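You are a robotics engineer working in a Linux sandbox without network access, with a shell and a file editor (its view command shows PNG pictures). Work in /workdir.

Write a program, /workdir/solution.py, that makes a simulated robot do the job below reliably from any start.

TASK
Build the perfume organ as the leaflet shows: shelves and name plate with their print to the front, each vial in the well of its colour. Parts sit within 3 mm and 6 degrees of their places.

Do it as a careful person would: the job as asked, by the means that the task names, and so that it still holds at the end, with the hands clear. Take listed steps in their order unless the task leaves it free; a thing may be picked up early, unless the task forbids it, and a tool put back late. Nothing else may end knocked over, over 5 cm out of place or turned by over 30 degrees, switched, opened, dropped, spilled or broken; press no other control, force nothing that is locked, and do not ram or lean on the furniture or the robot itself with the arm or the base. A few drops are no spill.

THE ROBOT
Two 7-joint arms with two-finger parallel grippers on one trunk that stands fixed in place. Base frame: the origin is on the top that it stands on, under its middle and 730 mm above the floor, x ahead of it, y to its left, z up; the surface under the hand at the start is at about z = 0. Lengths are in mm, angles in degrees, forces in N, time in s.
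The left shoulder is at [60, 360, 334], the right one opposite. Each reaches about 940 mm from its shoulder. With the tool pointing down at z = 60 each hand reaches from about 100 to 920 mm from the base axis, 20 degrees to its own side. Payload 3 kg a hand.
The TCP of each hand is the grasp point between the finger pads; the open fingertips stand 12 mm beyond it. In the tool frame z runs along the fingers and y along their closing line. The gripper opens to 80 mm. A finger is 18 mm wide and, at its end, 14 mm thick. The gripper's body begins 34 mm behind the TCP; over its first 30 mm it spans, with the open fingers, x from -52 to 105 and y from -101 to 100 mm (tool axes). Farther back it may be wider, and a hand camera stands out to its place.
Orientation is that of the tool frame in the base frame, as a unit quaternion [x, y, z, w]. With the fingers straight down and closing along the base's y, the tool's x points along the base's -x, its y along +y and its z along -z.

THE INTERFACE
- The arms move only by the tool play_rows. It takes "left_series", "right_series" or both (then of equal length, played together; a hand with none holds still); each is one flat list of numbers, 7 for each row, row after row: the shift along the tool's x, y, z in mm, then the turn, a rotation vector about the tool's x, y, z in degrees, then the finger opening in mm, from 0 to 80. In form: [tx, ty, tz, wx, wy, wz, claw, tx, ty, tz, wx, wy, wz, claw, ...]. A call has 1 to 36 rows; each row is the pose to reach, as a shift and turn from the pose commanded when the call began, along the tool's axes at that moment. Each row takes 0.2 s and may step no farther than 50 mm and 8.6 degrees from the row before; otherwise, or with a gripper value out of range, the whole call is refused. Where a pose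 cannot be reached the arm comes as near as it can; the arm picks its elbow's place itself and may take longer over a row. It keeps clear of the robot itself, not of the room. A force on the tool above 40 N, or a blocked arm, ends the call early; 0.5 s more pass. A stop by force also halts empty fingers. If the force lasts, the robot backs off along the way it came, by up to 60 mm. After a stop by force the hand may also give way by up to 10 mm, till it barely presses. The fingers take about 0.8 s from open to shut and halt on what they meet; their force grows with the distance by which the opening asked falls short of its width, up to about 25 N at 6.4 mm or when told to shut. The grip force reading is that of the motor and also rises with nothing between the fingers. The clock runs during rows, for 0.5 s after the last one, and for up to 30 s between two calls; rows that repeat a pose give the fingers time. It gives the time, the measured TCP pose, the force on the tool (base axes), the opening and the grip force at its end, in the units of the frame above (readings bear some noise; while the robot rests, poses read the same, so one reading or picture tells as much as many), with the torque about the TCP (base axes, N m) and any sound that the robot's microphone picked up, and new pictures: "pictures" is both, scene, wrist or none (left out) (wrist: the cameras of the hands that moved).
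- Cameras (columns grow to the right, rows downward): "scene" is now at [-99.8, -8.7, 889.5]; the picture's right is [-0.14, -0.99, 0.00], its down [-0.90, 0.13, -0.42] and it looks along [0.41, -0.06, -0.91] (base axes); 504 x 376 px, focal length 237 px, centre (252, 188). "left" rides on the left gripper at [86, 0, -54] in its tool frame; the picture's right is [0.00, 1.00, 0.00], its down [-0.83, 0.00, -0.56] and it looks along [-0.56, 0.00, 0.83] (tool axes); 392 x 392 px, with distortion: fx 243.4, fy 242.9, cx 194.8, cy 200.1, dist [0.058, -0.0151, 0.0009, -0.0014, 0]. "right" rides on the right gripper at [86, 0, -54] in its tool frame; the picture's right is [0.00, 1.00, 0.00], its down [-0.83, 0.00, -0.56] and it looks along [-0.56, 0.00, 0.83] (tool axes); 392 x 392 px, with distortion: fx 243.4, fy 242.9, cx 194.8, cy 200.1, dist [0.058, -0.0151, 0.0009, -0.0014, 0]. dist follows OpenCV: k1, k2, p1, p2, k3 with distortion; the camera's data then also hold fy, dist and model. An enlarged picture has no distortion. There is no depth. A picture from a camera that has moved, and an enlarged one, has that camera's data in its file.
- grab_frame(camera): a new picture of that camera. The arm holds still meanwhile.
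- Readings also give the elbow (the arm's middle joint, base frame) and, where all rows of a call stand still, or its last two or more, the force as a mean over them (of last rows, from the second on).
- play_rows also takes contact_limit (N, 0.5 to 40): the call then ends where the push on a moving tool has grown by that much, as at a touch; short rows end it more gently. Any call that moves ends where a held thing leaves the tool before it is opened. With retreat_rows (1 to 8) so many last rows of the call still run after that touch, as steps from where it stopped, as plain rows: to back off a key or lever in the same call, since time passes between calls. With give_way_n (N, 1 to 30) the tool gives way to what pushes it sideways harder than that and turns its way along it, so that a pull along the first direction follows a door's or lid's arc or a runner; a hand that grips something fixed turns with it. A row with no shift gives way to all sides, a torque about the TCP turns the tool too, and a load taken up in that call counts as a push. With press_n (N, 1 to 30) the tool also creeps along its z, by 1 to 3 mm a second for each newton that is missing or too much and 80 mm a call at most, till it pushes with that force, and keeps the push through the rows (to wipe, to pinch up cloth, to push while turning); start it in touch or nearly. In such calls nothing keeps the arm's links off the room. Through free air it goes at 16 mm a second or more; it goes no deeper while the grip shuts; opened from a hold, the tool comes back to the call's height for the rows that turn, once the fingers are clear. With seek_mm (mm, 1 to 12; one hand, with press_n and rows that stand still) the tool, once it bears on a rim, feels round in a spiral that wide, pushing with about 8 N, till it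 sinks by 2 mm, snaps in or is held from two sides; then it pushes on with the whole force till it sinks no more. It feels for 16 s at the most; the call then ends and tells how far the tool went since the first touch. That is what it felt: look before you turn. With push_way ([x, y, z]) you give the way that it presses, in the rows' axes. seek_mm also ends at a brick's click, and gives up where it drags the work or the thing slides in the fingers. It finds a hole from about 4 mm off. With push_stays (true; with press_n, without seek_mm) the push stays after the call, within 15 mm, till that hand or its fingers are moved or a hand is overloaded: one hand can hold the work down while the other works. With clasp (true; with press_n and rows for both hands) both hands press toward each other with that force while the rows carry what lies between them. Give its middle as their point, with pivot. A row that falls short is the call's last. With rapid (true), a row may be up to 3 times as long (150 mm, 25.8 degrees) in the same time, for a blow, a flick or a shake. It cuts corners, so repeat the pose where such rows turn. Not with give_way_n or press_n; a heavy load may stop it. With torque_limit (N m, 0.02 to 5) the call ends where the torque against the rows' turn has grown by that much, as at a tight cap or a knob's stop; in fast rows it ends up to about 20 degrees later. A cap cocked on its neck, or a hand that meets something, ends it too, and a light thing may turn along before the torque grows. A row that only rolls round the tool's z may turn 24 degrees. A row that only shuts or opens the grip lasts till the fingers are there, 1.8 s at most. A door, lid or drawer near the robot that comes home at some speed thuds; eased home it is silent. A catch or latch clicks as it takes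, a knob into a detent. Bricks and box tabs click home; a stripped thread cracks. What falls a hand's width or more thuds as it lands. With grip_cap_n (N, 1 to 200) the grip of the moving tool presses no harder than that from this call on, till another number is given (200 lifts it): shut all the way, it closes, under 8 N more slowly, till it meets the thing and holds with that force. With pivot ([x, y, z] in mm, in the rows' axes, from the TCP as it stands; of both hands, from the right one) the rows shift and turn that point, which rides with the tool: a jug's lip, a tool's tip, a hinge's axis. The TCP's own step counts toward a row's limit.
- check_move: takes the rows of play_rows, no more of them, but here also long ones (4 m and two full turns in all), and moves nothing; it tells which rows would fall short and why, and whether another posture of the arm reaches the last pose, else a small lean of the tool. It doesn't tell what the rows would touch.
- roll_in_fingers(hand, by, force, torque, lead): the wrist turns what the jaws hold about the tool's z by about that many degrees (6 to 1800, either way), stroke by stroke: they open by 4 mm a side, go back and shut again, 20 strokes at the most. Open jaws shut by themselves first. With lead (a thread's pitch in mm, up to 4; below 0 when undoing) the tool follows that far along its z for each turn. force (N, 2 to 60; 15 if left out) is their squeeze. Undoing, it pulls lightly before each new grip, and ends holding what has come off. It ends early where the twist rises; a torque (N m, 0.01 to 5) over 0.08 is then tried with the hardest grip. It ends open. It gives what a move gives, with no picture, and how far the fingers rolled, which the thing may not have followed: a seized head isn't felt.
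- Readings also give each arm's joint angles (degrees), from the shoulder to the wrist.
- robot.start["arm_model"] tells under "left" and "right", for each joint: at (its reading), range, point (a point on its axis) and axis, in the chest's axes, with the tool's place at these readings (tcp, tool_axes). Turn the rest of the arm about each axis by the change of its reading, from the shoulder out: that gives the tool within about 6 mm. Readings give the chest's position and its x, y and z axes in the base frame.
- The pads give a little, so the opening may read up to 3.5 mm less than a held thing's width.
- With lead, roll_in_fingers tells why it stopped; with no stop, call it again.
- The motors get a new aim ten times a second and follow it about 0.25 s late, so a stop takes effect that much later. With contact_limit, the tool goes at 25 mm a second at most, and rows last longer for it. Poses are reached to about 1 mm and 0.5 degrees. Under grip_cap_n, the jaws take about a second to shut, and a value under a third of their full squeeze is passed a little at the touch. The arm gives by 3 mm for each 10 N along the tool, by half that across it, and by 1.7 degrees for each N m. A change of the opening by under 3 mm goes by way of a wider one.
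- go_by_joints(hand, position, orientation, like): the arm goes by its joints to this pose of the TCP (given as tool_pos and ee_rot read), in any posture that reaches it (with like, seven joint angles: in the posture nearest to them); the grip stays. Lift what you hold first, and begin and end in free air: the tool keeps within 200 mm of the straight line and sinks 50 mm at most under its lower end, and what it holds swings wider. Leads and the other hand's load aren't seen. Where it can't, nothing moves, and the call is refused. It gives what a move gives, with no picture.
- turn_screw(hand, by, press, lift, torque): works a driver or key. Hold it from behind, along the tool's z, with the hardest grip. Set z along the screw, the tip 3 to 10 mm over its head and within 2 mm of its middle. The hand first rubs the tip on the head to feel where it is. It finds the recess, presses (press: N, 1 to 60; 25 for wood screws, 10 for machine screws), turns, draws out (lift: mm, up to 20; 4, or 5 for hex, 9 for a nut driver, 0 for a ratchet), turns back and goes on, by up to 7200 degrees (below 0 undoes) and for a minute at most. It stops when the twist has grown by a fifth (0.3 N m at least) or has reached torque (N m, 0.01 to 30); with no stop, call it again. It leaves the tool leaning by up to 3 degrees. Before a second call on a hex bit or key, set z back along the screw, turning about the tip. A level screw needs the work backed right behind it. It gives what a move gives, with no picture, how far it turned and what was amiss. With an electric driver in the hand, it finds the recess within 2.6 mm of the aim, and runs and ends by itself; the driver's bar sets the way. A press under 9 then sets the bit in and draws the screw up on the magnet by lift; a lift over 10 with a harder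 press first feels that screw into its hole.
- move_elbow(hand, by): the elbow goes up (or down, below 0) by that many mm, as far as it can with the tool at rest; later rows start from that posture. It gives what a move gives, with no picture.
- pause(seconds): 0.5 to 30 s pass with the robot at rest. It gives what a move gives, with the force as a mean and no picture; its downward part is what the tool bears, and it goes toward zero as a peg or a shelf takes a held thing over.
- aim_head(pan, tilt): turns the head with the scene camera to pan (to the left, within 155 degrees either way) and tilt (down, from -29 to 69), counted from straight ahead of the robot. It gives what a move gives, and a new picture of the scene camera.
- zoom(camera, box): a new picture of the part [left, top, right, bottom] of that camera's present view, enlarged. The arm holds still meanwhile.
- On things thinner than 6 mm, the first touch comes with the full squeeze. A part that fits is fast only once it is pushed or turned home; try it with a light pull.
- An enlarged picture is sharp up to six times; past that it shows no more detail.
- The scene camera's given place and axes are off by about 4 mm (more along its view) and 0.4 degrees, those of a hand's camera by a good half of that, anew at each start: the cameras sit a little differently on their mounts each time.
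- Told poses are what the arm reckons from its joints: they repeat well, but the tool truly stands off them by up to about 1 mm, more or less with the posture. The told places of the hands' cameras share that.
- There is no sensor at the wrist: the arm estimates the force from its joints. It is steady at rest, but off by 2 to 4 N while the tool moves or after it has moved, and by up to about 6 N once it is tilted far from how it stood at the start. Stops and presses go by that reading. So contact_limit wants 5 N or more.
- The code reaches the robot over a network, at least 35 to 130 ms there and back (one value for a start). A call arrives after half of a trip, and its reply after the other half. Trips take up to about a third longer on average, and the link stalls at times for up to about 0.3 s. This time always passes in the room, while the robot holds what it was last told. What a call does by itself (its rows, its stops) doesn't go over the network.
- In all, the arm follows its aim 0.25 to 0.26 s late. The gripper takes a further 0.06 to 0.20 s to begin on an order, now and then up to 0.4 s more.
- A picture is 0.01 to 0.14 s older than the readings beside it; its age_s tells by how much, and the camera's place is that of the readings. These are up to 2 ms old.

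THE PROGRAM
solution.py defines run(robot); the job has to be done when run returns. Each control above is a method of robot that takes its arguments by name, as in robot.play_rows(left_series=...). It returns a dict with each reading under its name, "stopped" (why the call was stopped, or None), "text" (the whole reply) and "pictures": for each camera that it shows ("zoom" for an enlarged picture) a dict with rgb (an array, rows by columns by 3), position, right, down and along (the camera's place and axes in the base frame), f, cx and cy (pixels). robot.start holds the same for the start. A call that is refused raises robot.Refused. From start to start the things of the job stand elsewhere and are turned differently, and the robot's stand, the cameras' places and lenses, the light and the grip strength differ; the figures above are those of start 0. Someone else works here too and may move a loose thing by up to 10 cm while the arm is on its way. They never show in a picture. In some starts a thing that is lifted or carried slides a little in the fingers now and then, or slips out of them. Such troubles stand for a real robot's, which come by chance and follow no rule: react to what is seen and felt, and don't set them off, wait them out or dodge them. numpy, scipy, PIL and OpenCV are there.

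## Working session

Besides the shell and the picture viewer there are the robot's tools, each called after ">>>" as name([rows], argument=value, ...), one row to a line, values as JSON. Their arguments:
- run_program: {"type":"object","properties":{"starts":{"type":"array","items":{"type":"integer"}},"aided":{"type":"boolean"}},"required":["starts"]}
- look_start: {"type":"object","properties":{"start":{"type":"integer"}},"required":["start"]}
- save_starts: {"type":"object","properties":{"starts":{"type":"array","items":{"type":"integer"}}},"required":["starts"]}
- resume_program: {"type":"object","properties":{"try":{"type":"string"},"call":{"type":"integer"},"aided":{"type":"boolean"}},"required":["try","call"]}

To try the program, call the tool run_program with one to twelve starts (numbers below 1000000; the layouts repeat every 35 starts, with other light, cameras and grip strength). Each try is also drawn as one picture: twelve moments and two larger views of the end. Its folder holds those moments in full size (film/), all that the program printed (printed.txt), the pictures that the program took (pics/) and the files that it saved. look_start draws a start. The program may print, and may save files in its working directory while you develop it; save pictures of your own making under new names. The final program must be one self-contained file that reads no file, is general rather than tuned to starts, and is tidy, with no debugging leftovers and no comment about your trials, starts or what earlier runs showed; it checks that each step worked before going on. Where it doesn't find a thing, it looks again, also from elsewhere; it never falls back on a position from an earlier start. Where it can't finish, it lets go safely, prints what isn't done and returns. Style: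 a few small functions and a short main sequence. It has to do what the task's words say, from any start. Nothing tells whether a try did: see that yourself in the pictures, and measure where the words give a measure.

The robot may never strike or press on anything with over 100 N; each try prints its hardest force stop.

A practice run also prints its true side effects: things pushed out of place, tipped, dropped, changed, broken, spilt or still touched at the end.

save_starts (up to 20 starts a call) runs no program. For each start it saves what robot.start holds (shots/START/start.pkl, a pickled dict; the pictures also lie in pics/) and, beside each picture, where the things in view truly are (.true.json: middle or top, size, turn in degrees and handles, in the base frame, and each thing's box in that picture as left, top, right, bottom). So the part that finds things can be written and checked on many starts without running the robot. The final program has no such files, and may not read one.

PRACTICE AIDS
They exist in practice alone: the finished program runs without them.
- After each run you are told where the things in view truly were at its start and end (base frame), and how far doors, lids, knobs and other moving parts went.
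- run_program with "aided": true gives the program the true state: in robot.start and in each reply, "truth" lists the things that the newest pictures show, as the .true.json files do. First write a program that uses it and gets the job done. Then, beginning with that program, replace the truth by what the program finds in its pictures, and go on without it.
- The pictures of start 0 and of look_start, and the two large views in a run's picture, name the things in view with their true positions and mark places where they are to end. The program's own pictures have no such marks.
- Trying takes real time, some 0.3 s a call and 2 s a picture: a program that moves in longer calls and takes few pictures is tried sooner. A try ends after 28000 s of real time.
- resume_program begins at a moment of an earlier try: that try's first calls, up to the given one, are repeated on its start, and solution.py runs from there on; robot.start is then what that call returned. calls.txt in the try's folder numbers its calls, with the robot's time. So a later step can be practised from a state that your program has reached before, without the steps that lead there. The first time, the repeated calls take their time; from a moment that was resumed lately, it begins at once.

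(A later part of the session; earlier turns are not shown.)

```bash
cd /workdir/runs; for s in 18 41 45 54; do echo == $s; grep -n "hand_over" 043_start$s/log.txt | head; done; n=$(grep -n "hand_over" 043_start41/log.txt | head -1 | cut -d: -f1); sed -n "$((n-3)),$((n+32))p" 043_start41/log.txt | cut -c1-230
```

```text
== 18
412:1050  697 #523 hand_over right
593:1636 1056 #768 hand_over right
== 41
478:1468  885 #614 hand_over right
== 45
581:1380  969 #737 hand_over left
== 54
287: 820  525 #361 hand_over right
522:1712 1030 #665 hand_over left
577:1879 1152 #739 hand_over left
1464  882 #612     r 7 {'contact_limit': 7} [356.3, -220.5, 33.2] gap 39.0 F [3.9, -0.8, 1.6]  err [0.2 0.6 0.1]  
1465  883 #613     r 2  [356.3, -220.5, 33.1] gap 25.9 F [4.0, -0.8, 1.7]  err [ 0.1  0.3 -0. ]  
1468  885 #614     r 7  [355.9, -220.9, 63.1] gap 25.9 F [3.7, -0.3, 0.1]  err [-0.3 -0.2 -0. ]  
1468  885 #614 hand_over right
1517  912 #618     r 15  [439.7, -5.2, 312.3] gap 25.9 F [6.1, 0.5, 7.0]  err [ 0.  -0.4 -0.1]  [8, 24, 13, 141, 118, 119, 15]
1520  913 #620   fit 148 white vial 0.37 d [ 0.47 -0.09 -0.23 -0.   -0.03  0.  ] at [ 439.6   -0.1  290.7 -179.9    0.3]
1520  913 #620   fit 149 white vial 0.53 d [ 0.31  0.52 -1.61 -0.06  0.18 -0.  ] at [ 439.8   -0.7  289.3 -179.9    0.3]
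1520  913 #620   fit 150 white vial 0.91 d [ 0.43 -0.13 -2.81  3.59 -0.27  0.  ] at [ 439.6   -0.   288.1 -179.9    3.4]
1522  913 #621 pick left white vial
1529  920 #623     l 28  [444.5, 7.5, 396.4] gap 34.0 F [-2.8, 1.4, 0.9]  err [4.3 1.2 0.5]  [-54, 34, 109, 117, -31, 75, -24]
1531  921 #625   fit 151 white vial 0.88 d [-0.35 -0.28  0.45  0.28  0.25 -0.  ] at [ 440.     0.3  288.5 -179.9    3.6]
1533  923 #626     l 5  [440.0, 5.4, 364.7] gap 34.0 F [-0.9, 0.0, 0.7]  err [-0.1  0.2 -0.7]  
1535  925 #627     l 7 {'contact_limit': 7} [439.8, 4.6, 351.3] gap 34.0 F [-1.4, 1.3, 1.9]  err [-0.3  0.3 -0.1]  
1538  926 #628     l 2  [440.2, 4.7, 351.2] gap 20.0 F [-2.6, 2.2, 0.7]  err [ 0.3  0.3 -0.1]  
1539  927 #629     r 2  [440.0, -5.1, 312.3] gap 39.8 F [6.8, 0.1, 7.6]  err [ 0.3 -0.1 -0.1]  
1541  930 #630     r 16  [441.0, -48.9, 279.7] gap 39.8 F [5.4, -0.8, 6.3] the right wrist leant on something, up to 47 N | hardest press of base, trunk or arm so far: 45 N | stopped in row 12 (right hand): the arm was blocked (ha
1551  930 #630 PRINT the right arm finds no way
1563  941 #631     l 2  [440.2, 4.5, 351.1] gap 20.0 F [-1.0, 0.6, -0.2] the right wrist leant on something, up to 7 N | hardest press of base, trunk or arm so far: 45 N err [ 0.1 -0.1 -0.2]  
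1563  941 #631 survey 9
1578  941 #631   NOTE MISSED black essence vial [425.0, -229.0, 44.0] -87.0 6
1578  941 #631   NOTE MISSED red essence vial [197.0, -160.0, 34.0] -19.0 0
1578  941 #631   NOTE MISSED yellow essence vial [363.0, -120.0, 13.0] -81.0 90
1578  941 #631 PRINT the right arm finds no way
1591  952 #632     l 2  [440.2, 4.5, 351.1] gap 20.0 F [-0.3, 0.4, 0.1] the right wrist leant on something, up to 7 N | hardest press of base, trunk or arm so far: 45 N err [ 0.1 -0.  -0.1]  
1591  952 #632 survey 10
1604  952 #632   NOTE MISSED black essence vial [425.0, -229.0, 44.0] -87.0 6
1604  952 #632   NOTE MISSED red essence vial [197.0, -160.0, 34.0] -19.0 0
1604  952 #632   NOTE MISSED yellow essence vial [363.0, -120.0, 13.0] -81.0 90
1604  952 #632 PRINT the right arm finds no way
1620  965 #633     l 2  [440.2, 4.5, 351.1] gap 20.0 F [-1.1, 0.4, -0.6] the right wrist leant on something, up to 6 N | hardest press of base, trunk or arm so far: 45 N err [ 0. -0. -0.]  
1620  965 #633 survey 11
1633  965 #633   NOTE MISSED black essence vial [425.0, -229.0, 44.0] -88.0 6
1633  965 #633   NOTE MISSED red essence vial [197.0, -160.0, 34.0] -19.0 0
1633  965 #633   NOTE MISSED yellow essence vial [363.0, -120.0, 13.0] -81.0 90
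1633  965 #633 PRINT the right arm finds no way
1646  976 #634     l 2  [440.2, 4.5, 351.1] gap 20.0 F [-0.4, 0.0, -1.1] the right wrist leant on something, up to 6 N | hardest press of base, trunk or arm so far: 45 N err [ 0. -0. -0.]  
```

```bash
cd /workdir/runs; n=$(grep -n "hand_over" 043_start54/log.txt | head -1 | cut -d: -f1); sed -n "$((n-3)),$((n+90))p" 043_start54/log.txt | cut -c1-200
```

```text
 816  521 #359     r 7 {'contact_limit': 7} [453.5, -181.7, 14.3] gap 38.9 F [-0.9, -1.7, 1.7]  err [-0.   0.4 -0.2]  
 818  523 #360     r 2  [453.4, -181.5, 14.3] gap 25.9 F [-0.3, 0.5, 0.9]  err [-0.1  0.4 -0.1]  
 820  525 #361     r 7  [453.9, -182.0, 44.2] gap 25.9 F [0.2, 0.0, -2.9]  err [ 0.4 -0.3 -0.1]  
 820  525 #361 hand_over right
 830  533 #363     r 35  [441.1, -1.5, 314.5] gap 25.9 F [-1.5, 3.1, -2.0]  err [ 1.4 -1.4  1. ]  [-3, -2, 28, 146, 111, 77, -147]
 832  534 #365   fit 89 yellow vial 0.97 d [ 0.27  0.06 -0.28 -0.13 -0.03 -0.  ] at [ 441.2   -1.5  291.7 -179.9    0.3]
 832  534 #365   fit 90 yellow vial 0.97 d [ 0.27  0.07 -0.31 -0.15 -0.03  0.  ] at [ 441.2   -1.5  291.7 -179.9    0.3]
 833  534 #365   fit 91 yellow vial 0.97 d [ 0.26  0.1  -0.36 -0.14 -0.03  0.  ] at [ 441.2   -1.5  291.6 -179.9    0.3]
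 835  534 #366 pick left yellow vial
 841  542 #368     l 29  [438.3, -2.8, 397.4] gap 34.1 F [-0.4, -1.0, 2.8]  err [-2.3 -1.3 -2.3]  [14, -7, 28, 116, 3, 70, -49]
 843  543 #370   fit 92 yellow vial 0.96 d [-0.6  -0.71  0.8  -0.49 -0.14 -0.  ] at [ 441.8   -0.7  292.5 -179.9    0.5]
 845  544 #371     l 4  [441.1, -1.0, 370.0] gap 34.1 F [1.0, 0.1, 2.3]  err [-0.4  0.4  0.5]  
 848  546 #372     l 7 {'contact_limit': 7} [441.5, -1.0, 356.2] gap 34.1 F [-0.4, -1.1, 2.3]  err [-0.1  0.3  0.7]  
 849  548 #373     l 2  [441.5, -1.0, 356.1] gap 19.9 F [-0.7, -1.3, 2.2]  err [-0.   0.1  0.3]  
 850  549 #374     r 2  [441.1, -1.4, 314.4] gap 38.9 F [-2.2, 2.7, 0.3]  err [ 0.   0.1 -0.1]  
 854  553 #375     r 16  [439.8, -91.7, 314.2] gap 38.9 F [-1.6, 3.7, 1.4]  err [-0.9 -0.3 -0.2]  [-9, -6, 20, 151, 100, 86, -146]
 868  564 #378     r 16  [220.5, -800.9, 420.6] gap 38.9 F [0.8, 0.7, -0.8]  err [ 0.5 -0.9  0.6]  [-109, -20, 34, 123, 12, 74, -20]
 876  566 #379     elbow r [-109.  -20.   34.  123.   12.   74.  -20.] [-88. -17.  16. 123.   5.  73. -14.] [ 0.01 -0.22 -0.    0.16  0.04 -0.16]
 878  568 #380     l 7  [441.6, -0.8, 386.0] gap 19.9 F [0.7, -0.8, 0.3]  err [0.1 0.3 0. ]  
 878  568 #380 route yellow vial
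 879  568 #381   -> left [  0.1   -0.3   63.61  -0.34   0.12 -90.14] 
 879  568 #381 put left
 883  572 #383     l 13  [465.5, 46.3, 228.6] gap 19.9 F [-0.2, -2.7, 1.8]  err [-0.5  0.1  0. ]  [10, 2, 28, 132, -2, 46, 38]
 886  573 #385   fit 93 organ 0.94 d [ 1.38 -0.13 -0.   -0.33  0.11 -0.36] at [404.6  -9.3   1.  -92.    0.3]
 886  573 #385   fit 94 cream shelf 0.96 d [ 0.24  0.76 -0.49 -0.08 -0.11 -0.12] at [465.3 -11.7  88.5 -92.1   0.1]
 889  575 #387   fit 95 yellow vial 0.93 d [-0.04 -0.33  0.82  0.2   0.02 -0.  ] at [465.3  46.5 165.8 -91.4   0.1]
 889  575 #387   fit 96 yellow vial 0.98 d [-0.05 -0.38  0.99  0.36  0.02 -0.  ] at [465.3  46.5 166.  -91.4   0.2]
 889  575 #387   fit 97 yellow vial 0.97 d [-0.05 -0.4   1.05  0.4   0.02 -0.  ] at [465.2  46.5 166.  -91.4   0.3]
 892  578 #388     l 10 {'contact_limit': 10} [467.7, 44.2, 181.0] gap 19.9 F [-1.2, -1.6, 1.5]  err [-0.2 -0.1 -0. ]  
 894  579 #390   fit 98 organ 0.91 d [ 0.06  0.13  0.44 -0.4   0.04  0.05] at [404.7  -9.4   1.4 -91.9   0.4]
 894  579 #390   fit 99 cream shelf 0.85 d [ 0.14  0.99 -0.64 -0.1  -0.14 -0.18] at [465.6 -11.6  88.8 -92.1   0.2]
 897  581 #392   fit 100 yellow vial 0.97 d [-0.04  0.08  0.03  0.1   0.02 -0.  ] at [467.   44.1 118.5 -92.    0.4]
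 897  581 #392   fit 101 yellow vial 0.98 d [-0.04  0.08  0.04  0.13  0.02 -0.  ] at [467.   44.1 118.5 -92.    0.3]
 897  581 #392   fit 102 yellow vial 0.98 d [-0.03  0.08  0.05  0.13  0.02 -0.  ] at [467.   44.1 118.5 -92.    0.3]
 899  583 #393     l 5 {'contact_limit': 10} [468.8, 44.4, 169.8] gap 19.9 F [-1.6, -1.7, 0.8]  err [ 0.5  0.  -0.4]  
 903  586 #394     l 16 {'contact_limit': 5} [468.7, 44.8, 157.5] gap 19.9 F [-1.2, -2.1, 1.4] stopped in row 15 (left hand): touch err [0.4 0.4 1.8]  
 904  588 #395     l 2  [468.8, 44.9, 157.5] gap 33.8 F [-1.0, -2.0, 1.4]  err [0.1 0.1 0. ]  
 906  589 #396     l 6  [468.3, 44.9, 186.9] gap 33.8 F [-0.4, 0.4, 0.4]  err [-0.8  0.1 -0.6]  
 907  591 #398     l 3  [466.8, 7.9, 242.4] gap 33.8 F [-0.9, -1.4, 2.6]  err [-0.2 -1.5  0.2]  
 909  593 #402     l 3  [469.1, 80.2, 242.0] gap 33.8 F [0.0, -1.1, 2.1]  err [-0.6  0.8 -0.3]  
 911  594 #404   fit 103 yellow vial 0.95 d [ 0.12  0.5  -0.06  0.1   0.06 -0.02] at [468.2  44.3  94.6 -92.1   0.1]
 911  594 #404   fit 104 yellow vial 0.95 d [  0.1    0.52 -10.05   0.11   0.06  -0.02] at [468.2  44.3  94.6 -92.1   0.1]
 911  594 #404   sits [ 0.12  0.5  -0.06  0.1   0.06 -0.02]
 911  594 #404 install orange vial
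 912  594 #404 route orange vial
 915  594 #406   -> left [ 0.  0. 63. -0. -0. 90.] 
 920  604 #409     l 7  [422.0, -301.3, 155.8] gap 33.8 F [-1.0, 1.0, 2.2]  err [ 0.4 -0.1  0.3]  [34, 57, 43, 70, -38, 66, -121]
 922  606 #413     l 3  [398.3, -367.2, 155.7] gap 33.8 F [-0.6, -0.8, 1.6]  err [-0.2  0.1 -0.2]  
 924  608 #415   fit 105 orange vial 0.94 d [-0.09  0.45  1.64  0.2   0.19 -0.02] at [ 410.6 -334.7    9.4 -109.2    0.4]
 925  608 #417 pick left orange vial
 926  610 #419     l 3  [410.0, -334.4, 117.8] gap 33.8 F [-0.3, -0.9, 1.0]  err [ 0.  -0.1  0.5]  
 927  611 #421   fit 106 orange vial 0.98 d [ 0.26 -0.09  0.45 -0.07  0.04 -0.  ] at [ 410.4 -334.9    9.8 -109.2    0.3]
 928  612 #422     l 5  [410.5, -334.9, 86.8] gap 33.8 F [0.0, -0.5, 1.2]  err [ 0.4 -0.2 -0. ]  
 929  614 #423     l 7 {'contact_limit': 7} [410.5, -335.1, 72.8] gap 33.8 F [-0.4, -0.3, 2.1]  err [ 0.4 -0.4 -0. ]  
 930  616 #424     l 2  [410.6, -335.1, 72.9] gap 20.4 F [-0.6, -0.5, 2.2]  err [ 0.3 -0.2  0.1]  
 932  618 #425     l 7  [410.0, -334.5, 103.0] gap 20.4 F [-0.7, -1.2, 1.3]  err [-0.5  0.5  0.1]  
 932  618 #425 put left
 934  620 #427     l 5  [449.4, -202.2, 167.1] gap 20.2 F [0.1, -2.3, 2.6]  err [-0.6  0.1 -0.8]  
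 934  620 #427 NOTE DROP orange vial [ 448.8 -202.   104.  -102.4    0.1]
 936  621 #428     l 2  [450.0, -136.8, 187.3] gap 25.2 F [-2.4, -1.5, 1.4] heard: thud err [ 0.   0.1 -0.6]  
 936  622 #429     l 2  [449.9, -136.9, 187.3] gap 0.0 F [-2.0, -1.4, 1.5]  err [-0.1 -0.  -0.3]  
 936  622 #429 PRINT dropped orange vial
 937  624 #430     l 2  [450.0, -136.8, 187.3] gap 0.0 F [-2.1, -1.0, 1.8]  err [ 0.1  0.1 -0.2]  
 937  624 #430 survey 4
 943  632 #433     l 15  [220.4, 799.6, 420.6] gap 0.0 F [-0.2, -0.2, 1.6]  err [ 0.4 -0.4  0.6]  [-83, -17, 12, 124, 4, 73, -13]
 943  633 #434     elbow l [-83. -17.  12. 124.   4.  73. -13.] [-83. -17.  12. 124.   4.  73. -13.] [ 0.04 -0.14  0.1   0.1   0.06  0.16]
 974  633 #438   NOTE MISSED orange essence vial [391.0, -154.0, 13.0] 109.0 90
 974  633 #438   NOTE orange vial [ 419.4 -141.7   19.8  -71.1   88.5] False
 974  633 #438 install orange vial
 978  633 #438 route orange vial
1043  633 #442 PRINT no hand can move the orange vial
1043  633 #442 survey 5
1064  633 #446   NOTE MISSED orange essence vial [391.0, -154.0, 13.0] 109.0 90
1064  633 #446 install orange vial
1070  633 #446 route orange vial
1086  633 #450 PRINT no hand can move the orange vial
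1086  633 #450 survey 6
1113  633 #454   NOTE MISSED orange essence vial [391.0, -154.0, 13.0] 109.0 90
1113  633 #454 install orange vial
1125  633 #454 route orange vial
1146  633 #458 PRINT no hand can move the orange vial
1146  633 #458 PRINT GIVEN UP orange vial
1146  633 #458 survey 7
1163  633 #462   NOTE MISSED orange essence vial [391.0, -154.0, 13.0] 109.0 90
1163  633 #462 install green vial
1164  633 #462 route green vial
1175  633 #464   -> left [ 0.  0. 63. -0. -0. 90.] 
1183  728 #467     l 17  [305.2, -203.3, 158.1] gap 34.1 F [2.5, -0.9, 1.8]  err [ 1.3 -0.6  1.9]  [17, 39, 55, 110, -41, 53, -107]
1186  731 #471     l 3  [280.5, -268.7, 155.4] gap 34.1 F [0.5, -0.2, 0.3]  err [-0.4  0.1  0.1]  
1188  732 #473   fit 107 green vial 0.95 d [ 1.29 -0.39  1.95  0.13 -0.74 -0.02] at [ 292.1 -236.1    9.7 -109.2    0.3]
1189  732 #475 pick left green vial
1190  734 #477     l 3  [291.9, -236.1, 118.1] gap 34.1 F [0.2, -0.2, 2.5]  err [ 0.4 -0.2  0.4]  
1192  735 #479   fit 108 green vial 0.95 d [ 0.04 -0.04  0.18 -0.02  0.01 -0.  ] at [ 292.  -236.2    9.9 -109.2    0.3]
1194  737 #480     l 5  [291.6, -236.2, 86.8] gap 34.1 F [0.4, -0.7, 1.6]  err [-0.  -0.2 -0.1]  
```

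```bash
cd /workdir/runs; sed -n "522,680p" 043_start54/log.txt | grep -v "fit [0-9]* \(cream\|rose\|teal\|organ\)" | cut -c1-190 | head -130
```

```text
1712 1030 #665 hand_over left
1736 1047 #669     l 1  [439.3, 2.6, 301.9] gap 26.2 F [-1.0, 1.7, 0.5]  err [-0.3 -0.  -0.3]  [-24, 16, 45, 144, 111, 91, 19]
1738 1048 #671   fit 141 white vial 0.94 d [-0.47 -0.09  0.13 -0.05 -0.04 -0.  ] at [439.2  -0.1 290.9   0.    0.2]
1738 1048 #671   fit 142 white vial 0.94 d [-0.46 -0.1   0.13 -0.07 -0.04  0.  ] at [439.2  -0.2 290.9   0.    0.2]
1739 1048 #671   fit 143 white vial 0.94 d [-0.46 -0.1   0.13 -0.1  -0.04  0.  ] at [439.2  -0.2 290.9   0.    0.3]
1740 1048 #672 pick right white vial
1748 1056 #674     r 29  [439.5, 0.2, 399.1] gap 33.8 F [0.5, 0.1, -1.0]  err [ 0.4 -0.   0.2]  [-31, -20, 67, 116, 19, 73, -61]
1751 1057 #676   fit 144 white vial 0.86 d [ 0.44 -0.39  0.18  0.2  -0.2  -0.  ] at [439.7  -0.5 291.1   0.    0.3]
1753 1058 #677     r 5  [439.2, -0.6, 367.7] gap 33.8 F [0.2, -0.5, 1.2]  err [-0.1 -0.1 -0.4]  
1755 1060 #678     r 7 {'contact_limit': 7} [440.0, -0.6, 354.5] gap 33.8 F [-0.8, 0.4, 1.3]  err [ 0.6 -0.1  0.4]  
1757 1062 #679     r 2  [439.8, -0.5, 354.4] gap 19.9 F [-0.4, 1.2, 0.7]  err [0.1 0.1 0.1]  
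1759 1063 #680     l 2  [439.6, 2.4, 301.8] gap 39.1 F [-0.2, 1.1, 0.2]  err [ 0.1 -0.2 -0.2]  
1763 1067 #681     l 16  [439.3, 87.7, 270.7] gap 39.1 F [1.3, -0.4, 0.9]  err [-0.3  0.6 -0.5]  [-30, 18, 38, 147, 98, 97, 17]
1778 1079 #684     l 17  [220.5, 799.5, 420.1] gap 39.1 F [-2.0, -1.6, 0.1]  err [ 0.5 -0.5  0.1]  [-56, -17, -12, 124, -4, 72, -7]
1778 1080 #685     elbow l [-56. -17. -12. 124.  -4.  72.  -7.] [-56. -17. -12. 124.  -4.  72.  -7.] [ 0.05  0.09 -0.   -0.    0.   -0.1 ]
1780 1082 #686     r 7  [439.5, -0.6, 384.1] gap 19.9 F [-0.6, -0.7, -1.6]  err [-0.2 -0.1 -0.2]  
1780 1082 #686 route white vial
1781 1082 #687   -> right [  0.45   0.03  63.34  -0.09  -0.41 -90.02] 
1781 1082 #687 put right
1785 1086 #689     r 14  [421.0, -66.8, 199.4] gap 19.9 F [0.1, 1.6, 0.0]  err [ 0.2 -0.3 -0.8]  [-49, -36, 88, 139, 47, 54, 8]
1793 1089 #693   fit 147 white vial 0.91 d [ 0.44 -0.32  0.11  0.23  0.08 -0.  ] at [420.6 -67.  136.4 -92.    0.3]
1793 1089 #693   fit 148 white vial 0.91 d [ 0.44 -0.32  0.25  0.4   0.08  0.  ] at [420.6 -67.  136.5 -92.    0.4]
1793 1089 #693   fit 149 white vial 0.91 d [ 0.43 -0.39  0.38  0.53  0.08  0.  ] at [420.6 -67.  136.6 -92.    0.5]
1797 1092 #694     r 10 {'contact_limit': 10} [420.9, -65.8, 153.2] gap 19.9 F [-0.5, -0.7, -0.4]  err [ 0.5  0.3 -0.2]  
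1804 1095 #698   fit 152 white vial 0.90 d [ 0.01 -0.22  0.33  0.17  0.01 -0.  ] at [420.3 -66.   90.5 -91.5   0.4]
1804 1095 #698   fit 153 white vial 0.91 d [ 0.   -0.24  0.43  0.31  0.02  0.  ] at [420.3 -66.   90.6 -91.5   0.5]
1804 1095 #698   fit 154 white vial 0.91 d [-0.02 -0.31  0.53  0.42  0.03  0.  ] at [420.2 -66.   90.7 -91.5   0.6]
1806 1097 #699     r 5 {'contact_limit': 10} [421.0, -65.7, 142.4] gap 19.9 F [-0.3, -0.1, 0.5]  err [ 0.  -0.   0.3]  
1812 1100 #700     r 16 {'contact_limit': 5} [420.7, -65.5, 130.0] gap 19.9 F [-1.0, 0.4, 2.2] stopped in row 15 (right hand): touch err [-0.3  0.2  2.4]  
1813 1101 #701     r 2  [420.6, -65.6, 129.9] gap 34.1 F [-0.3, 0.8, 1.4]  err [-0.1 -0.1 -0.1]  
1814 1103 #702     r 6  [421.0, -65.3, 159.7] gap 34.1 F [-1.0, -0.1, -1.2]  err [-0.1  0.2 -0.2]  
1816 1104 #704     r 3  [420.3, -100.2, 214.4] gap 34.1 F [0.2, 0.8, 0.4]  err [0.2 0.4 0.1]  
1819 1107 #708     r 3  [421.4, -30.7, 213.2] gap 34.1 F [-0.4, -1.8, -0.3]  err [-0.4 -0.  -0.7]  
1821 1108 #710   fit 155 white vial 0.92 d [ 0.16  0.13  1.13  0.61 -0.08 -0.01] at [420.1 -65.9  67.3 -91.4   0.6]
1821 1108 #710   fit 156 white vial 0.93 d [ 0.14  0.07 -8.91  0.53 -0.06 -0.01] at [420.  -65.9  67.3 -91.4   0.5]
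1821 1108 #710   sits [ 0.16  0.13  1.13  0.61 -0.08 -0.01]
1821 1108 #710 install black vial
1822 1108 #710 route black vial
1829 1116 #712     r 27  [220.4, -799.8, 421.8] gap 34.1 F [1.2, -0.4, -1.2]  err [0.4 0.2 1.8]  [-98, -18, 25, 123, 8, 74, -17]
1831 1117 #713     elbow r [-98. -18.  25. 123.   8.  74. -17.] [-98. -18.  25. 123.   8.  74. -17.] [ 0.05 -0.09  0.2  -0.   -0.   -0.  ]
1856 1117 #720   -> left [ -0.     2.52  22.   -54.34  54.34  77.6 ] ('NOTE spot', array([440.,   0., 291.,   0.,   0.]))
1864 1139 #723     l 3  [200.7, -177.0, 108.0] gap 39.1 F [0.3, 2.1, 0.9]  err [-1.1  0.1 -0.4]  [26, 32, 45, 124, -3, 36, 82]
1867 1141 #727     l 3  [186.6, -108.2, 107.5] gap 39.1 F [0.1, 0.5, 0.8]  err [-0.   0.6 -0.9]  
1868 1142 #729   fit 157 black vial 0.92 d [-2.67 -6.86  1.09 -0.41 -0.   -0.01] at [ 174.3 -150.1   14.3  102.5   89.7]
1869 1142 #731 pick left black vial
1871 1144 #733     l 3  [211.0, -142.2, 59.0] gap 39.1 F [-0.9, 0.1, 1.4]  err [ 0.  -0.3  0.1]  
1872 1146 #735   fit 158 black vial 0.98 d [ 0.27  0.45 -0.13  0.02  0.02 -0.  ] at [ 174.1 -149.9   14.7  102.5   89.7]
1874 1147 #736     l 5  [200.3, -144.6, 30.5] gap 39.1 F [0.2, 2.9, 1.7]  err [-0.  -0.5  0.3]  
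1875 1149 #737     l 7 {'contact_limit': 7} [195.8, -145.0, 17.7] gap 39.1 F [1.0, -0.1, 2.5]  err [0.2 0.1 0.6]  
1877 1150 #738     l 2  [195.8, -145.0, 17.8] gap 25.9 F [1.2, 0.3, 2.9]  err [0.1 0.1 0.4]  
1879 1152 #739     l 7  [195.6, -144.7, 46.6] gap 25.9 F [0.6, 0.3, 2.5]  err [-0.1  0.3 -1. ]  
1879 1152 #739 hand_over left
1890 1159 #741     l 29  [439.4, 3.8, 313.1] gap 25.9 F [0.7, -0.9, 2.2]  err [-0.7  0.6 -0.1]  [-61, 82, 85, 146, -64, 11, -26]
1893 1160 #743   fit 159 black vial 0.94 d [ 0.17  0.1  -0.23  0.29  0.01 -0.  ] at [439.4   0.4 290.7   0.2   0.4]
1893 1160 #743   fit 160 black vial 0.93 d [ 0.19  0.4  -0.39  0.6   0.    0.  ] at [439.4   0.7 290.6   0.2   0.7]
1893 1160 #743   fit 161 black vial 0.92 d [ 0.19  0.81 -0.63  0.92  0.    0.  ] at [439.4   1.1 290.3   0.2   1.1]
1894 1160 #744 pick right black vial
1904 1168 #746     r 29  [442.8, -1.7, 400.0] gap 34.1 F [1.1, -1.3, -0.1]  err [ 3.4 -1.2  1.3]  [-40, -29, 71, 115, 28, 76, -68]
1906 1169 #748   fit 162 black vial 0.94 d [ 0.13 -1.35  0.54 -0.76 -0.24 -0.  ] at [439.6  -1.  291.3   0.2   0.4]
1908 1171 #749     r 5  [439.6, -0.2, 368.3] gap 34.1 F [-0.9, -0.3, -0.8]  err [0.4 0.4 0.1]  
1910 1173 #750     r 7 {'contact_limit': 7} [438.9, -0.5, 353.8] gap 34.1 F [-0.6, -0.7, 0.0]  err [-0.4  0.1 -0.4]  
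1912 1174 #751     r 2  [438.9, -0.5, 353.9] gap 20.2 F [0.6, 0.6, -0.2]  err [-0.2  0.1 -0.1]  
1914 1175 #752     l 2  [439.2, 3.4, 313.2] gap 40.1 F [-0.5, 1.0, 3.2]  err [-0.5 -0.1  0. ]  
1920 1179 #753     l 16  [439.5, 88.7, 344.4] gap 40.1 F [0.3, 0.6, 1.3]  err [0.4 0.7 0.5]  [-79, 86, 93, 154, -47, 23, -42]
1945 1192 #756     l 8  [219.8, 800.4, 420.1] gap 40.1 F [-0.7, -0.6, -0.9]  err [-0.2  0.4  0.1]  [-157, 63, 119, 119, -52, 100, 32]
1946 1194 #757     elbow l [-157.   63.  119.  119.  -52.  100.   32.] [-163.   54.  119.  120.  -46.   93.   27.] [ 0.04 -0.14 -0.   -0.06  0.1   0.  ]
1950 1196 #758     r 7  [438.9, -0.6, 384.0] gap 20.2 F [-0.1, 0.1, -1.4]  err [-0.1 -0.1  0. ]  
1950 1196 #758 route black vial
1950 1196 #759   -> right [ -0.39   0.15  62.65  -0.19   0.31 -90.  ] 
1950 1196 #759 put right
1957 1199 #761     r 14  [380.2, 48.0, 172.1] gap 20.2 F [-0.5, -0.9, 3.1]  err [1.1 0.1 0.9]  [-49, -52, 97, 129, 62, 63, 13]
1967 1202 #765   fit 165 black vial 0.88 d [-0.06 -0.27  0.61  0.21 -0.3  -0.  ] at [380.   47.6 110.1 -91.8   0.6]
1967 1202 #765   fit 166 black vial 0.89 d [-0.06 -0.31  0.73  0.36 -0.29 -0.  ] at [380.   47.6 110.2 -91.8   0.7]
1967 1202 #765   fit 167 black vial 0.90 d [-0.06 -0.33  0.79  0.42 -0.29 -0.  ] at [379.9  47.6 110.2 -91.8   0.7]
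1971 1204 #766     r 10 {'contact_limit': 10} [381.2, 48.5, 171.8] gap 20.2 F [0.0, -1.3, 2.4] stopped in row 3 (right hand): touch err [ 1.4  0.6 47. ]  
1971 1204 #766 PRINT stopped in row 3 (right hand): the force on the tool changed by as much as was asked; the commanded pose now lies on the row's line, as far along as the tool got
1973 1205 #767     r 2  [380.2, 47.6, 171.9] gap 20.2 F [-0.1, -1.4, -0.4]  err [-1.  -0.9  0.1]  
1973 1205 #767 survey 13
1982 1209 #769     r 19  [472.9, -379.4, 229.8] gap 20.2 F [0.1, -0.7, -0.4]  err [ 1.9  0.6 -0.2]  [-76, -46, 73, 147, 51, 61, 13]
1992 1209 #773   NOTE MISSED pink essence vial [388.0, 48.0, 73.0] -60.0 162
1992 1209 #773   NOTE MISSED orange essence vial [393.0, -141.0, 13.0] -104.0 90
1992 1209 #773   NOTE black vial [ 472.5 -379.3  167.8 -143.3    0.4] False
1992 1209 #773 install black vial
1992 1209 #773 route black vial
2000 1209 #774   -> right [ -0.01   0.65  62.04  -0.59   0.38 -90.  ] 
2000 1209 #774 put right
2008 1221 #776     r 19  [380.5, 47.6, 172.1] gap 20.2 F [-1.3, 0.6, 4.0]  err [0.4 0.2 0.7]  [-49, -52, 97, 129, 62, 62, 13]
2018 1224 #780   fit 170 black vial 0.89 d [ 0.13 -0.07  0.14  0.12 -0.14  0.  ] at [380.3  47.1 110.2 -91.8   0.5]
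2018 1224 #780   fit 171 black vial 0.90 d [ 0.13 -0.07  0.18  0.17 -0.14 -0.  ] at [380.3  47.1 110.2 -91.8   0.5]
2018 1224 #780   fit 172 black vial 0.90 d [ 0.13 -0.07  0.19  0.19 -0.14 -0.  ] at [380.3  47.1 110.3 -91.8   0.6]
2021 1225 #781     r 10 {'contact_limit': 10} [381.0, 47.6, 172.2] gap 20.2 F [-1.3, -0.4, 3.9] stopped in row 3 (right hand): touch err [ 0.8 -0.4 47.5]  
2021 1225 #781 PRINT stopped in row 3 (right hand): the force on the tool changed by as much as was asked; the commanded pose now lies on the row's line, as far along as the tool got
2024 1226 #782     r 2  [380.0, 47.6, 172.1] gap 20.2 F [-0.4, -0.3, 1.7]  err [-1.   0.  -0.1]  
2024 1226 #782 survey 14
2031 1231 #784     r 19  [472.2, -380.2, 228.0] gap 20.2 F [-0.4, 0.3, -0.6]  err [ 1.5 -0.2 -2. ]  [-76, -45, 73, 147, 51, 61, 13]
2040 1231 #788   NOTE MISSED pink essence vial [388.0, 48.0, 73.0] -61.0 161
2040 1231 #788   NOTE MISSED orange essence vial [393.0, -141.0, 13.0] -104.0 90
2040 1231 #788   NOTE black vial [ 471.3 -379.8  166.1 -143.4    0.5] False
2040 1231 #788 install black vial
2040 1231 #788 route black vial
2057 1231 #793   -> right [  0.01   0.85  61.89  -0.8    0.4  -90.  ] ('NOTE spot', array([270.,   0.,  -1.,   0.,   0.]))
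2057 1231 #793 set_down right
2064 1245 #795     r 21  [270.4, 0.8, 129.9] gap 20.2 F [1.6, -0.4, -2.1]  err [ 0.4 -0.  -1. ]  [-31, -27, 98, 149, 48, 38, -64]
2067 1246 #797   fit 173 black vial 0.91 d [-0.    0.02 -0.06  0.03 -0.02  0.  ] at [270.8  -0.3  68.   -0.2   0.2]
2067 1246 #797   fit 174 black vial 0.91 d [-0.    0.02 -0.06  0.04 -0.02 -0.  ] at [270.8  -0.3  68.   -0.2   0.2]
2067 1246 #797   fit 175 black vial 0.91 d [-0.    0.02 -0.05  0.04 -0.02 -0.  ] at [270.8  -0.3  68.   -0.2   0.2]
2070 1248 #798     r 5  [270.6, 1.4, 81.0] gap 20.2 F [0.5, 0.5, 0.1]  err [0.6 0.5 0.1]  
2074 1251 #799     r 15 {'contact_limit': 5} [270.7, 1.5, 62.8] gap 20.2 F [0.3, -1.2, 1.2] stopped in row 12 (right hand): touch err [0.7 0.6 7.9]  
2076 1252 #800     r 2  [270.9, 1.0, 62.6] gap 34.1 F [-0.1, -0.9, -0.1]  err [ 0.2 -0.5 -0.2]  
2078 1254 #801     r 6  [270.6, 0.8, 92.3] gap 34.1 F [0.2, -0.9, -2.9]  err [-0.6 -0.6 -0.4]  
2078 1254 #801 route black vial
2080 1254 #803   -> right [  0.   0.  63.  -0.   0. -90.] 
2081 1256 #805     r 3  [305.6, 0.9, 149.2] gap 34.1 F [0.9, -0.8, -0.9]  err [-0.1  0.2  0.3]  
2084 1259 #809     r 3  [235.9, 0.8, 148.7] gap 34.1 F [2.0, 0.1, -2.0]  err [ 0.2  0.3 -0.1]  
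2086 1260 #811   fit 176 black vial 0.80 d [ 0.54 -0.64  0.02 -0.26 -0.12 -0.01] at [271.3   0.    0.9   0.2   0.3]
2087 1260 #813 pick right black vial
2088 1262 #815     r 3  [270.1, 0.2, 108.8] gap 34.1 F [-0.3, 0.0, 0.4]  err [-0.8 -0.3 -0.1]  
2089 1263 #817   fit 177 black vial 0.90 d [-0.13 -0.15 -0.15  0.04 -0.15  0.  ] at [271.1  -0.1   0.7   0.2   0.4]
2091 1265 #818     r 5  [271.0, 0.4, 78.1] gap 34.1 F [0.3, -0.2, 0.5]  err [0.3 0.3 0.4]  
2093 1267 #819     r 7 {'contact_limit': 7} [270.5, 0.2, 63.8] gap 34.1 F [0.4, 0.3, 0.5]  err [-0.3  0.1  0.1]  
2095 1268 #820     r 2  [270.7, 0.1, 63.9] gap 19.9 F [-0.1, -0.6, 0.6]  err [ 0.1 -0.   0.1]  
2098 1270 #821     r 7  [270.8, -0.1, 93.7] gap 19.9 F [-0.2, -1.4, -2.3]  err [ 0.1 -0.2 -0.1]  
2098 1270 #821 put right
2103 1274 #823     r 14  [379.9, 47.5, 172.5] gap 19.9 F [-1.2, -1.2, 0.0]  err [ 0.3 -0.1 -0.1]  [-50, -46, 99, 129, 57, 59, 15]
2111 1277 #827   fit 180 black vial 0.57 d [ 0.08 -0.33  0.1  -0.03 -0.11 -0.  ] at [379.   47.1 109.5 -91.7   0.3]
2111 1277 #827   fit 181 black vial 0.93 d [ 0.53 -3.32  0.25 -2.79 -0.49 -0.  ] at [376.   46.8 109.7 -91.7   3. ]
2111 1277 #827   fit 182 black vial 0.94 d [ 0.53 -3.49  0.3  -2.92 -0.5  -0.  ] at [375.8  46.8 109.7 -91.7   3.2]
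2118 1280 #828     r 10 {'contact_limit': 10} [377.9, 48.7, 125.8] gap 19.9 F [-5.8, 0.1, 3.1]  err [-0.8  0.4  0.2]  
2126 1283 #832   fit 185 black vial 0.37 d [ 0.56 -0.1  -0.02  0.03  0.01 -0.  ] at [377.5  47.6  62.5 -91.6   0.3]
2126 1283 #832   fit 186 black vial 0.33 d [-0.18 -0.34  2.02  0.06 -0.14 -0.  ] at [377.3  48.4  64.5 -91.6   0.5]
```

```bash
cd /workdir/runs; sed -n "593,612p" 043_start18/log.txt | cut -c1-260; echo; sed -n "581,600p" 043_start45/log.txt | cut -c1-260; cat ../dev/syn.py; cat ../dev/lib.py | head -40
```

```text
1636 1056 #768 hand_over right
1649 1065 #771     r 9  [439.6, -4.7, 301.9] gap 26.0 F [0.2, -1.4, -1.2]  err [-0.1 -0.2 -0.2]  [-10, 30, 31, 139, 111, 111, 10]
1651 1066 #773   fit 190 black vial 0.92 d [ 0.27 -0.08  0.18 -0.   -0.37 -0.  ] at [ 439.6    0.   291.1 -179.9    0.2]
1652 1066 #773   fit 191 black vial 0.92 d [ 0.27 -0.1   0.18 -0.01 -0.37 -0.  ] at [ 439.6    0.1  291.1 -179.9    0.2]
1652 1066 #773   fit 192 black vial 0.92 d [ 0.27 -0.1   0.18 -0.01 -0.37 -0.  ] at [ 439.6    0.1  291.1 -179.9    0.2]
1653 1066 #774 pick left black vial
1662 1074 #776     l 29  [440.3, -0.6, 398.1] gap 34.1 F [-0.1, 0.9, -1.6]  err [ 0.5 -0.4 -1. ]  [15, -7, 27, 116, 4, 71, -49]
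1664 1075 #778   fit 193 black vial 0.97 d [ 1.17  0.04  0.2   0.16 -0.28 -0.  ] at [ 438.4    0.   291.3 -179.9    0.4]
1666 1076 #779     l 5  [439.4, -0.0, 367.7] gap 34.1 F [-0.2, -0.7, 0.1]  err [ 0.5 -0.  -0.6]  
1668 1078 #780     l 7 {'contact_limit': 7} [439.4, 0.2, 354.3] gap 34.1 F [-1.5, -0.8, 0.3]  err [ 0.6  0.2 -0. ]  
1670 1080 #781     l 2  [439.2, 0.2, 354.4] gap 19.8 F [-2.4, -0.7, 0.8]  err [0.1 0.1 0.1]  
1672 1082 #782     r 2  [439.7, -4.4, 301.8] gap 39.0 F [-1.1, -0.2, -0.3]  err [ 0.1  0.2 -0.2]  
1677 1085 #783     r 16  [439.4, -73.4, 244.4] gap 39.0 F [0.9, -3.1, 1.0]  err [-0.4  0.1  0.3]  [-14, 37, 23, 138, 98, 115, 6]
1702 1085 #783 PRINT the right arm finds no way
1727 1107 #784     l 2  [439.4, 0.2, 354.2] gap 19.8 F [-1.5, -0.9, 0.4]  err [ 0.2  0.  -0.2]  
1727 1107 #784 survey 6
1753 1107 #784 PRINT the right arm finds no way
1780 1130 #785     l 2  [439.4, 0.2, 354.2] gap 19.8 F [-1.3, 0.1, -0.1]  err [ 0.1  0.  -0.1]  
1780 1130 #785 survey 7
1803 1130 #785 PRINT the right arm finds no way

1380  969 #737 hand_over left
1392  977 #739     l 36  [438.8, -0.2, 314.5] gap 25.6 F [1.5, 0.2, -6.6]  err [-1.5 -0.6  1.5]  [-47, 72, 69, 131, -108, -28, 16]
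1395  978 #741   fit 197 red vial 0.97 d [ 0.49 -0.04  0.28  0.24 -0.3   0.  ] at [439.3  -0.7 292.7   0.2   0.8]
1395  978 #741   fit 198 red vial 0.97 d [ 0.49 -0.05  0.31  0.27 -0.32  0.  ] at [439.3  -0.7 292.7   0.2   0.8]
1395  978 #741   fit 199 red vial 0.98 d [ 0.49 -0.08  0.35  0.27 -0.33  0.  ] at [439.3  -0.8 292.7   0.2   0.8]
1396  978 #742 pick right red vial
1405  986 #744     r 29  [437.1, -0.8, 399.8] gap 34.0 F [-2.4, 2.8, 1.6]  err [-0.7  0.3 -0.9]  [8, -9, 34, 117, 5, 70, -50]
1408  986 #746   fit 200 red vial 0.97 d [ 0.27 -0.51  0.72 -0.37 -0.23 -0.  ] at [439.6  -1.2 293.4   0.2   1. ]
1410  988 #747     r 4  [438.0, -1.0, 369.6] gap 34.0 F [-1.9, 1.7, 1.5]  err [-0.2 -0.  -0.8]  
1413  990 #748     r 7 {'contact_limit': 7} [438.6, -1.2, 356.2] gap 34.0 F [-2.3, 2.0, 1.3]  err [ 0.1 -0.2 -0.2]  
1415  991 #749     r 2  [438.5, -1.2, 356.2] gap 19.6 F [-2.7, 1.8, 1.2]  err [-0.  -0.1 -0.1]  
1417  992 #750     l 2  [439.0, -0.1, 314.2] gap 39.6 F [2.6, 0.9, -5.4]  err [ 0.2  0.1 -0.3]  
1421  996 #751     l 16  [438.9, 90.2, 314.4] gap 39.6 F [0.0, -0.3, -5.9]  err [0.4 0.4 0.3]  [-60, 73, 72, 130, -133, -33, 40]
1432  996 #751 PRINT the left arm finds no way
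1438 1002 #752     r 2  [438.6, -1.1, 356.0] gap 19.4 F [-2.6, 2.4, 0.7]  err [ 0.1  0.1 -0.2]  
1438 1002 #752 survey 5
1445 1002 #752 PRINT the left arm finds no way
1450 1008 #753     r 2  [438.6, -1.1, 356.0] gap 19.4 F [-2.6, 2.1, 0.8]  err [ 0.   0.  -0.1]  
1450 1008 #753 survey 6
1455 1008 #753 PRINT the left arm finds no way
from fake import *
import json,fake
def layout(s):
    t=json.load(open(glob.glob(f'/workdir/shots/{s}/**/*scene*.true.json',recursive=True)[0])); return t if isinstance(t,list) else t.get('things',t)
class Geo:
    def __init__(s,trays): s.trays=trays
    def bare(s,p,z=0):
        if z:
            ok=np.zeros(len(p),bool)
            for sh,po in s.trays[:1]: ok|=sh.distance(carry(inv(po),p*[1,1,0]+[0,0,6]))<-3
            for sh,po in s.trays[2:]: ok&=sh.distance(carry(inv(po),p*[1,1,0]+[0,0,15]))>3
            return (ok&(p[:,0]<470)&~((abs(p[:,1])>420)&(p[:,0]<330))).mean()>.99
        ok=(p[:,0]>40)&(p[:,0]<np.where(abs(p[:,1])<260,535,640))&(abs(p[:,1])<470)&~((abs(p[:,1])>420)&(p[:,0]<330))
        for sh,po in s.trays: ok&=sh.distance(carry(inv(po),p*[1,1,0]+[0,0,1]))>3
        return ok.mean()>.96
def reaches(arm,poses):
    o=arm.shoulder*[1,-1,1]
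    for p in poses:
        w,l=carry(p,np.array([WRIST,LENS]))
        if norm((w-o)[:2])<222 or norm((l-o)[:2])<170: return False
    return True
Arm.reaches=reaches
def look_down(b): b.call_up(None); b.plan=Geo(b.plan.trays[:2]+[q.solid for q in b.parts if q is b.base or 'shelf' in q.name])
Lookout.look_down=look_down
def make(seed):
    r=np.random.default_rng(seed)
    while 1:
        L,R=layout(r.integers(20)),layout(r.integers(20)); P={}
        for t in L:
            if 'shelf' in t['name']: P[NAMES[t['name'].split()[0]]+' shelf']=true_pose(t)
            if 'plate' in t['name']: P['name plate']=true_pose(t)
        sides=[true_pose(t) for t in R if 'side' in t['name']]
        for t in R:
            if 'vial' in t['name']: P[t['name'].split()[0]+' vial']=true_pose(t)
        if len(sides)<2 or len(P)<13: continue
        P['left side'],P['right side']=sides
        trays=[(Shape([(-128,128,-138,138,0,12)]),level(P['name plate'])@shift(y=-107,z=-4)),(Shape([(-128,128,-128,128,0,12)]),level(P['white vial'])@shift(45,0,-9))]
        P['base']=shift(r.uniform(200,430),r.uniform(-45,30))@turn(z=90*r.integers(4)+r.uniform(-22,22))
        sol=trays+[(KIT[n].shape,p) for n,p in P.items() if n!='base']+FIXTURES
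        if clearance(KIT['base'].shape,P['base'],sol)>10: return P,trays
def syn(seed,upto,base=None):
    P,trays=make(seed); b=fake.b=Bench(Fake(start)); fake.out=[]
    for a in b.arms: b.travel(a,a.rest)
    for p in b.parts: p.pose=P[p.name]
    if base: b.base.pose[0,3]=base
    b.by={p.name:p for p in b.parts}
    for p in b.parts[1:]:
        if p.name==upto: break
        p.pose=p.seat; p.done=True
    b.plan=Geo(trays+[p.solid for p in b.parts if p is b.base or 'shelf' in p.name]); return b,b.by[upto]
def why(b,p,pose):
    others=b.solids(p)+FIXTURES+[TABLE]
    for i,g in enumerate(p.grips):
        tool=g.upon(pose); gap=clearance(hand_shape(g.opening),tool,others,8)
        print(' %d g%.0f'%(i,gap),*([] if gap<1.5 else ['%s e%.0f c%.0f'%(a.name[0],a.chain.ease_at(tool),max([280, 230] - norm((carry(tool, np.array([WRIST, LENS])) - a.shoulder * [1, -1, 1])[:, :2]))) for a in b.arms]),end=';')
    print()
import glob,pickle,sys,time
for f in sorted(glob.glob('/workdir/src/*.py')): exec(compile(open(f).read(),f,'exec'))
sys.path.insert(0,'/workdir/dev')
from rect import tile
np.set_printoptions(suppress=True,precision=2,linewidth=170)
def draw(view,items,solids=(),k=2,gain=1.0):
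    im=cv2.resize(np.clip(view.rgb*gain,0,255).astype(np.uint8),None,fx=k,fy=k,interpolation=cv2.INTER_CUBIC)
    for shape,pose in items:
        s=Scan(shape,pose,view,[x for x in list(items)+list(solids) if x[1] is not pose],0)
        if not len(s.at): continue
        o,c=s.nearest_edges()
        for p,oo,cc in zip(s.at,o,c):
            cv2.circle(im,tuple(np.rint((p*k-.5)*4).astype(int)),4,(0,255,0) if abs(oo)<1.3 and cc>.3 else (255,0,0),-1,cv2.LINE_AA,2)
    return im
NAMES={'cream':'cream','pink':'rose','green':'teal'}
def true_pose(t):
    n=t['name']; h=t['size'][2]
    return shift(*t['centre'])@turn(z=t['yaw'])@shift(z=-h/2)
def true_shape(t):
    n=t['name']
    if 'base' in n: return base_shape()
    if 'side' in n: return side_shape()
    if 'shelf' in n: return shelf_shape(NAMES[n.split()[0]])
    if 'vial' in n: return vial_shape(n.split()[0])
    if 'plate' in n: return plate_shape()
def asview(d):
    v=View.__new__(View); v.__dict__.update(d); v.rgb=v.rgb.astype(np.float32); return v
def moved(v,C):
    w=asview(dict(v.__dict__)); w.pose=v.pose@C; return w
KIT={p.name:p for p in make_kit()}
def replay(run,k):
    d=pickle.load(open(f'/workdir/runs/{run}/fit{k:03d}.pkl','rb'))
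    d['views']=[asview(v) for v in d['views']]; d['shape']=joined([KIT[n] for n in d['built']]) if 'built' in d else KIT[d['name']].shape
    d['solids']=[(KIT[n].shape,p) for n,p in d['others']]+([(hand_shape(d['hand'][0]),d['hand'][1])] if d['hand'] else [])
    return d
def brief(p): return np.r_[p[:3,3],heading(p),between(level(p),p)[3:5]].round(2)
```

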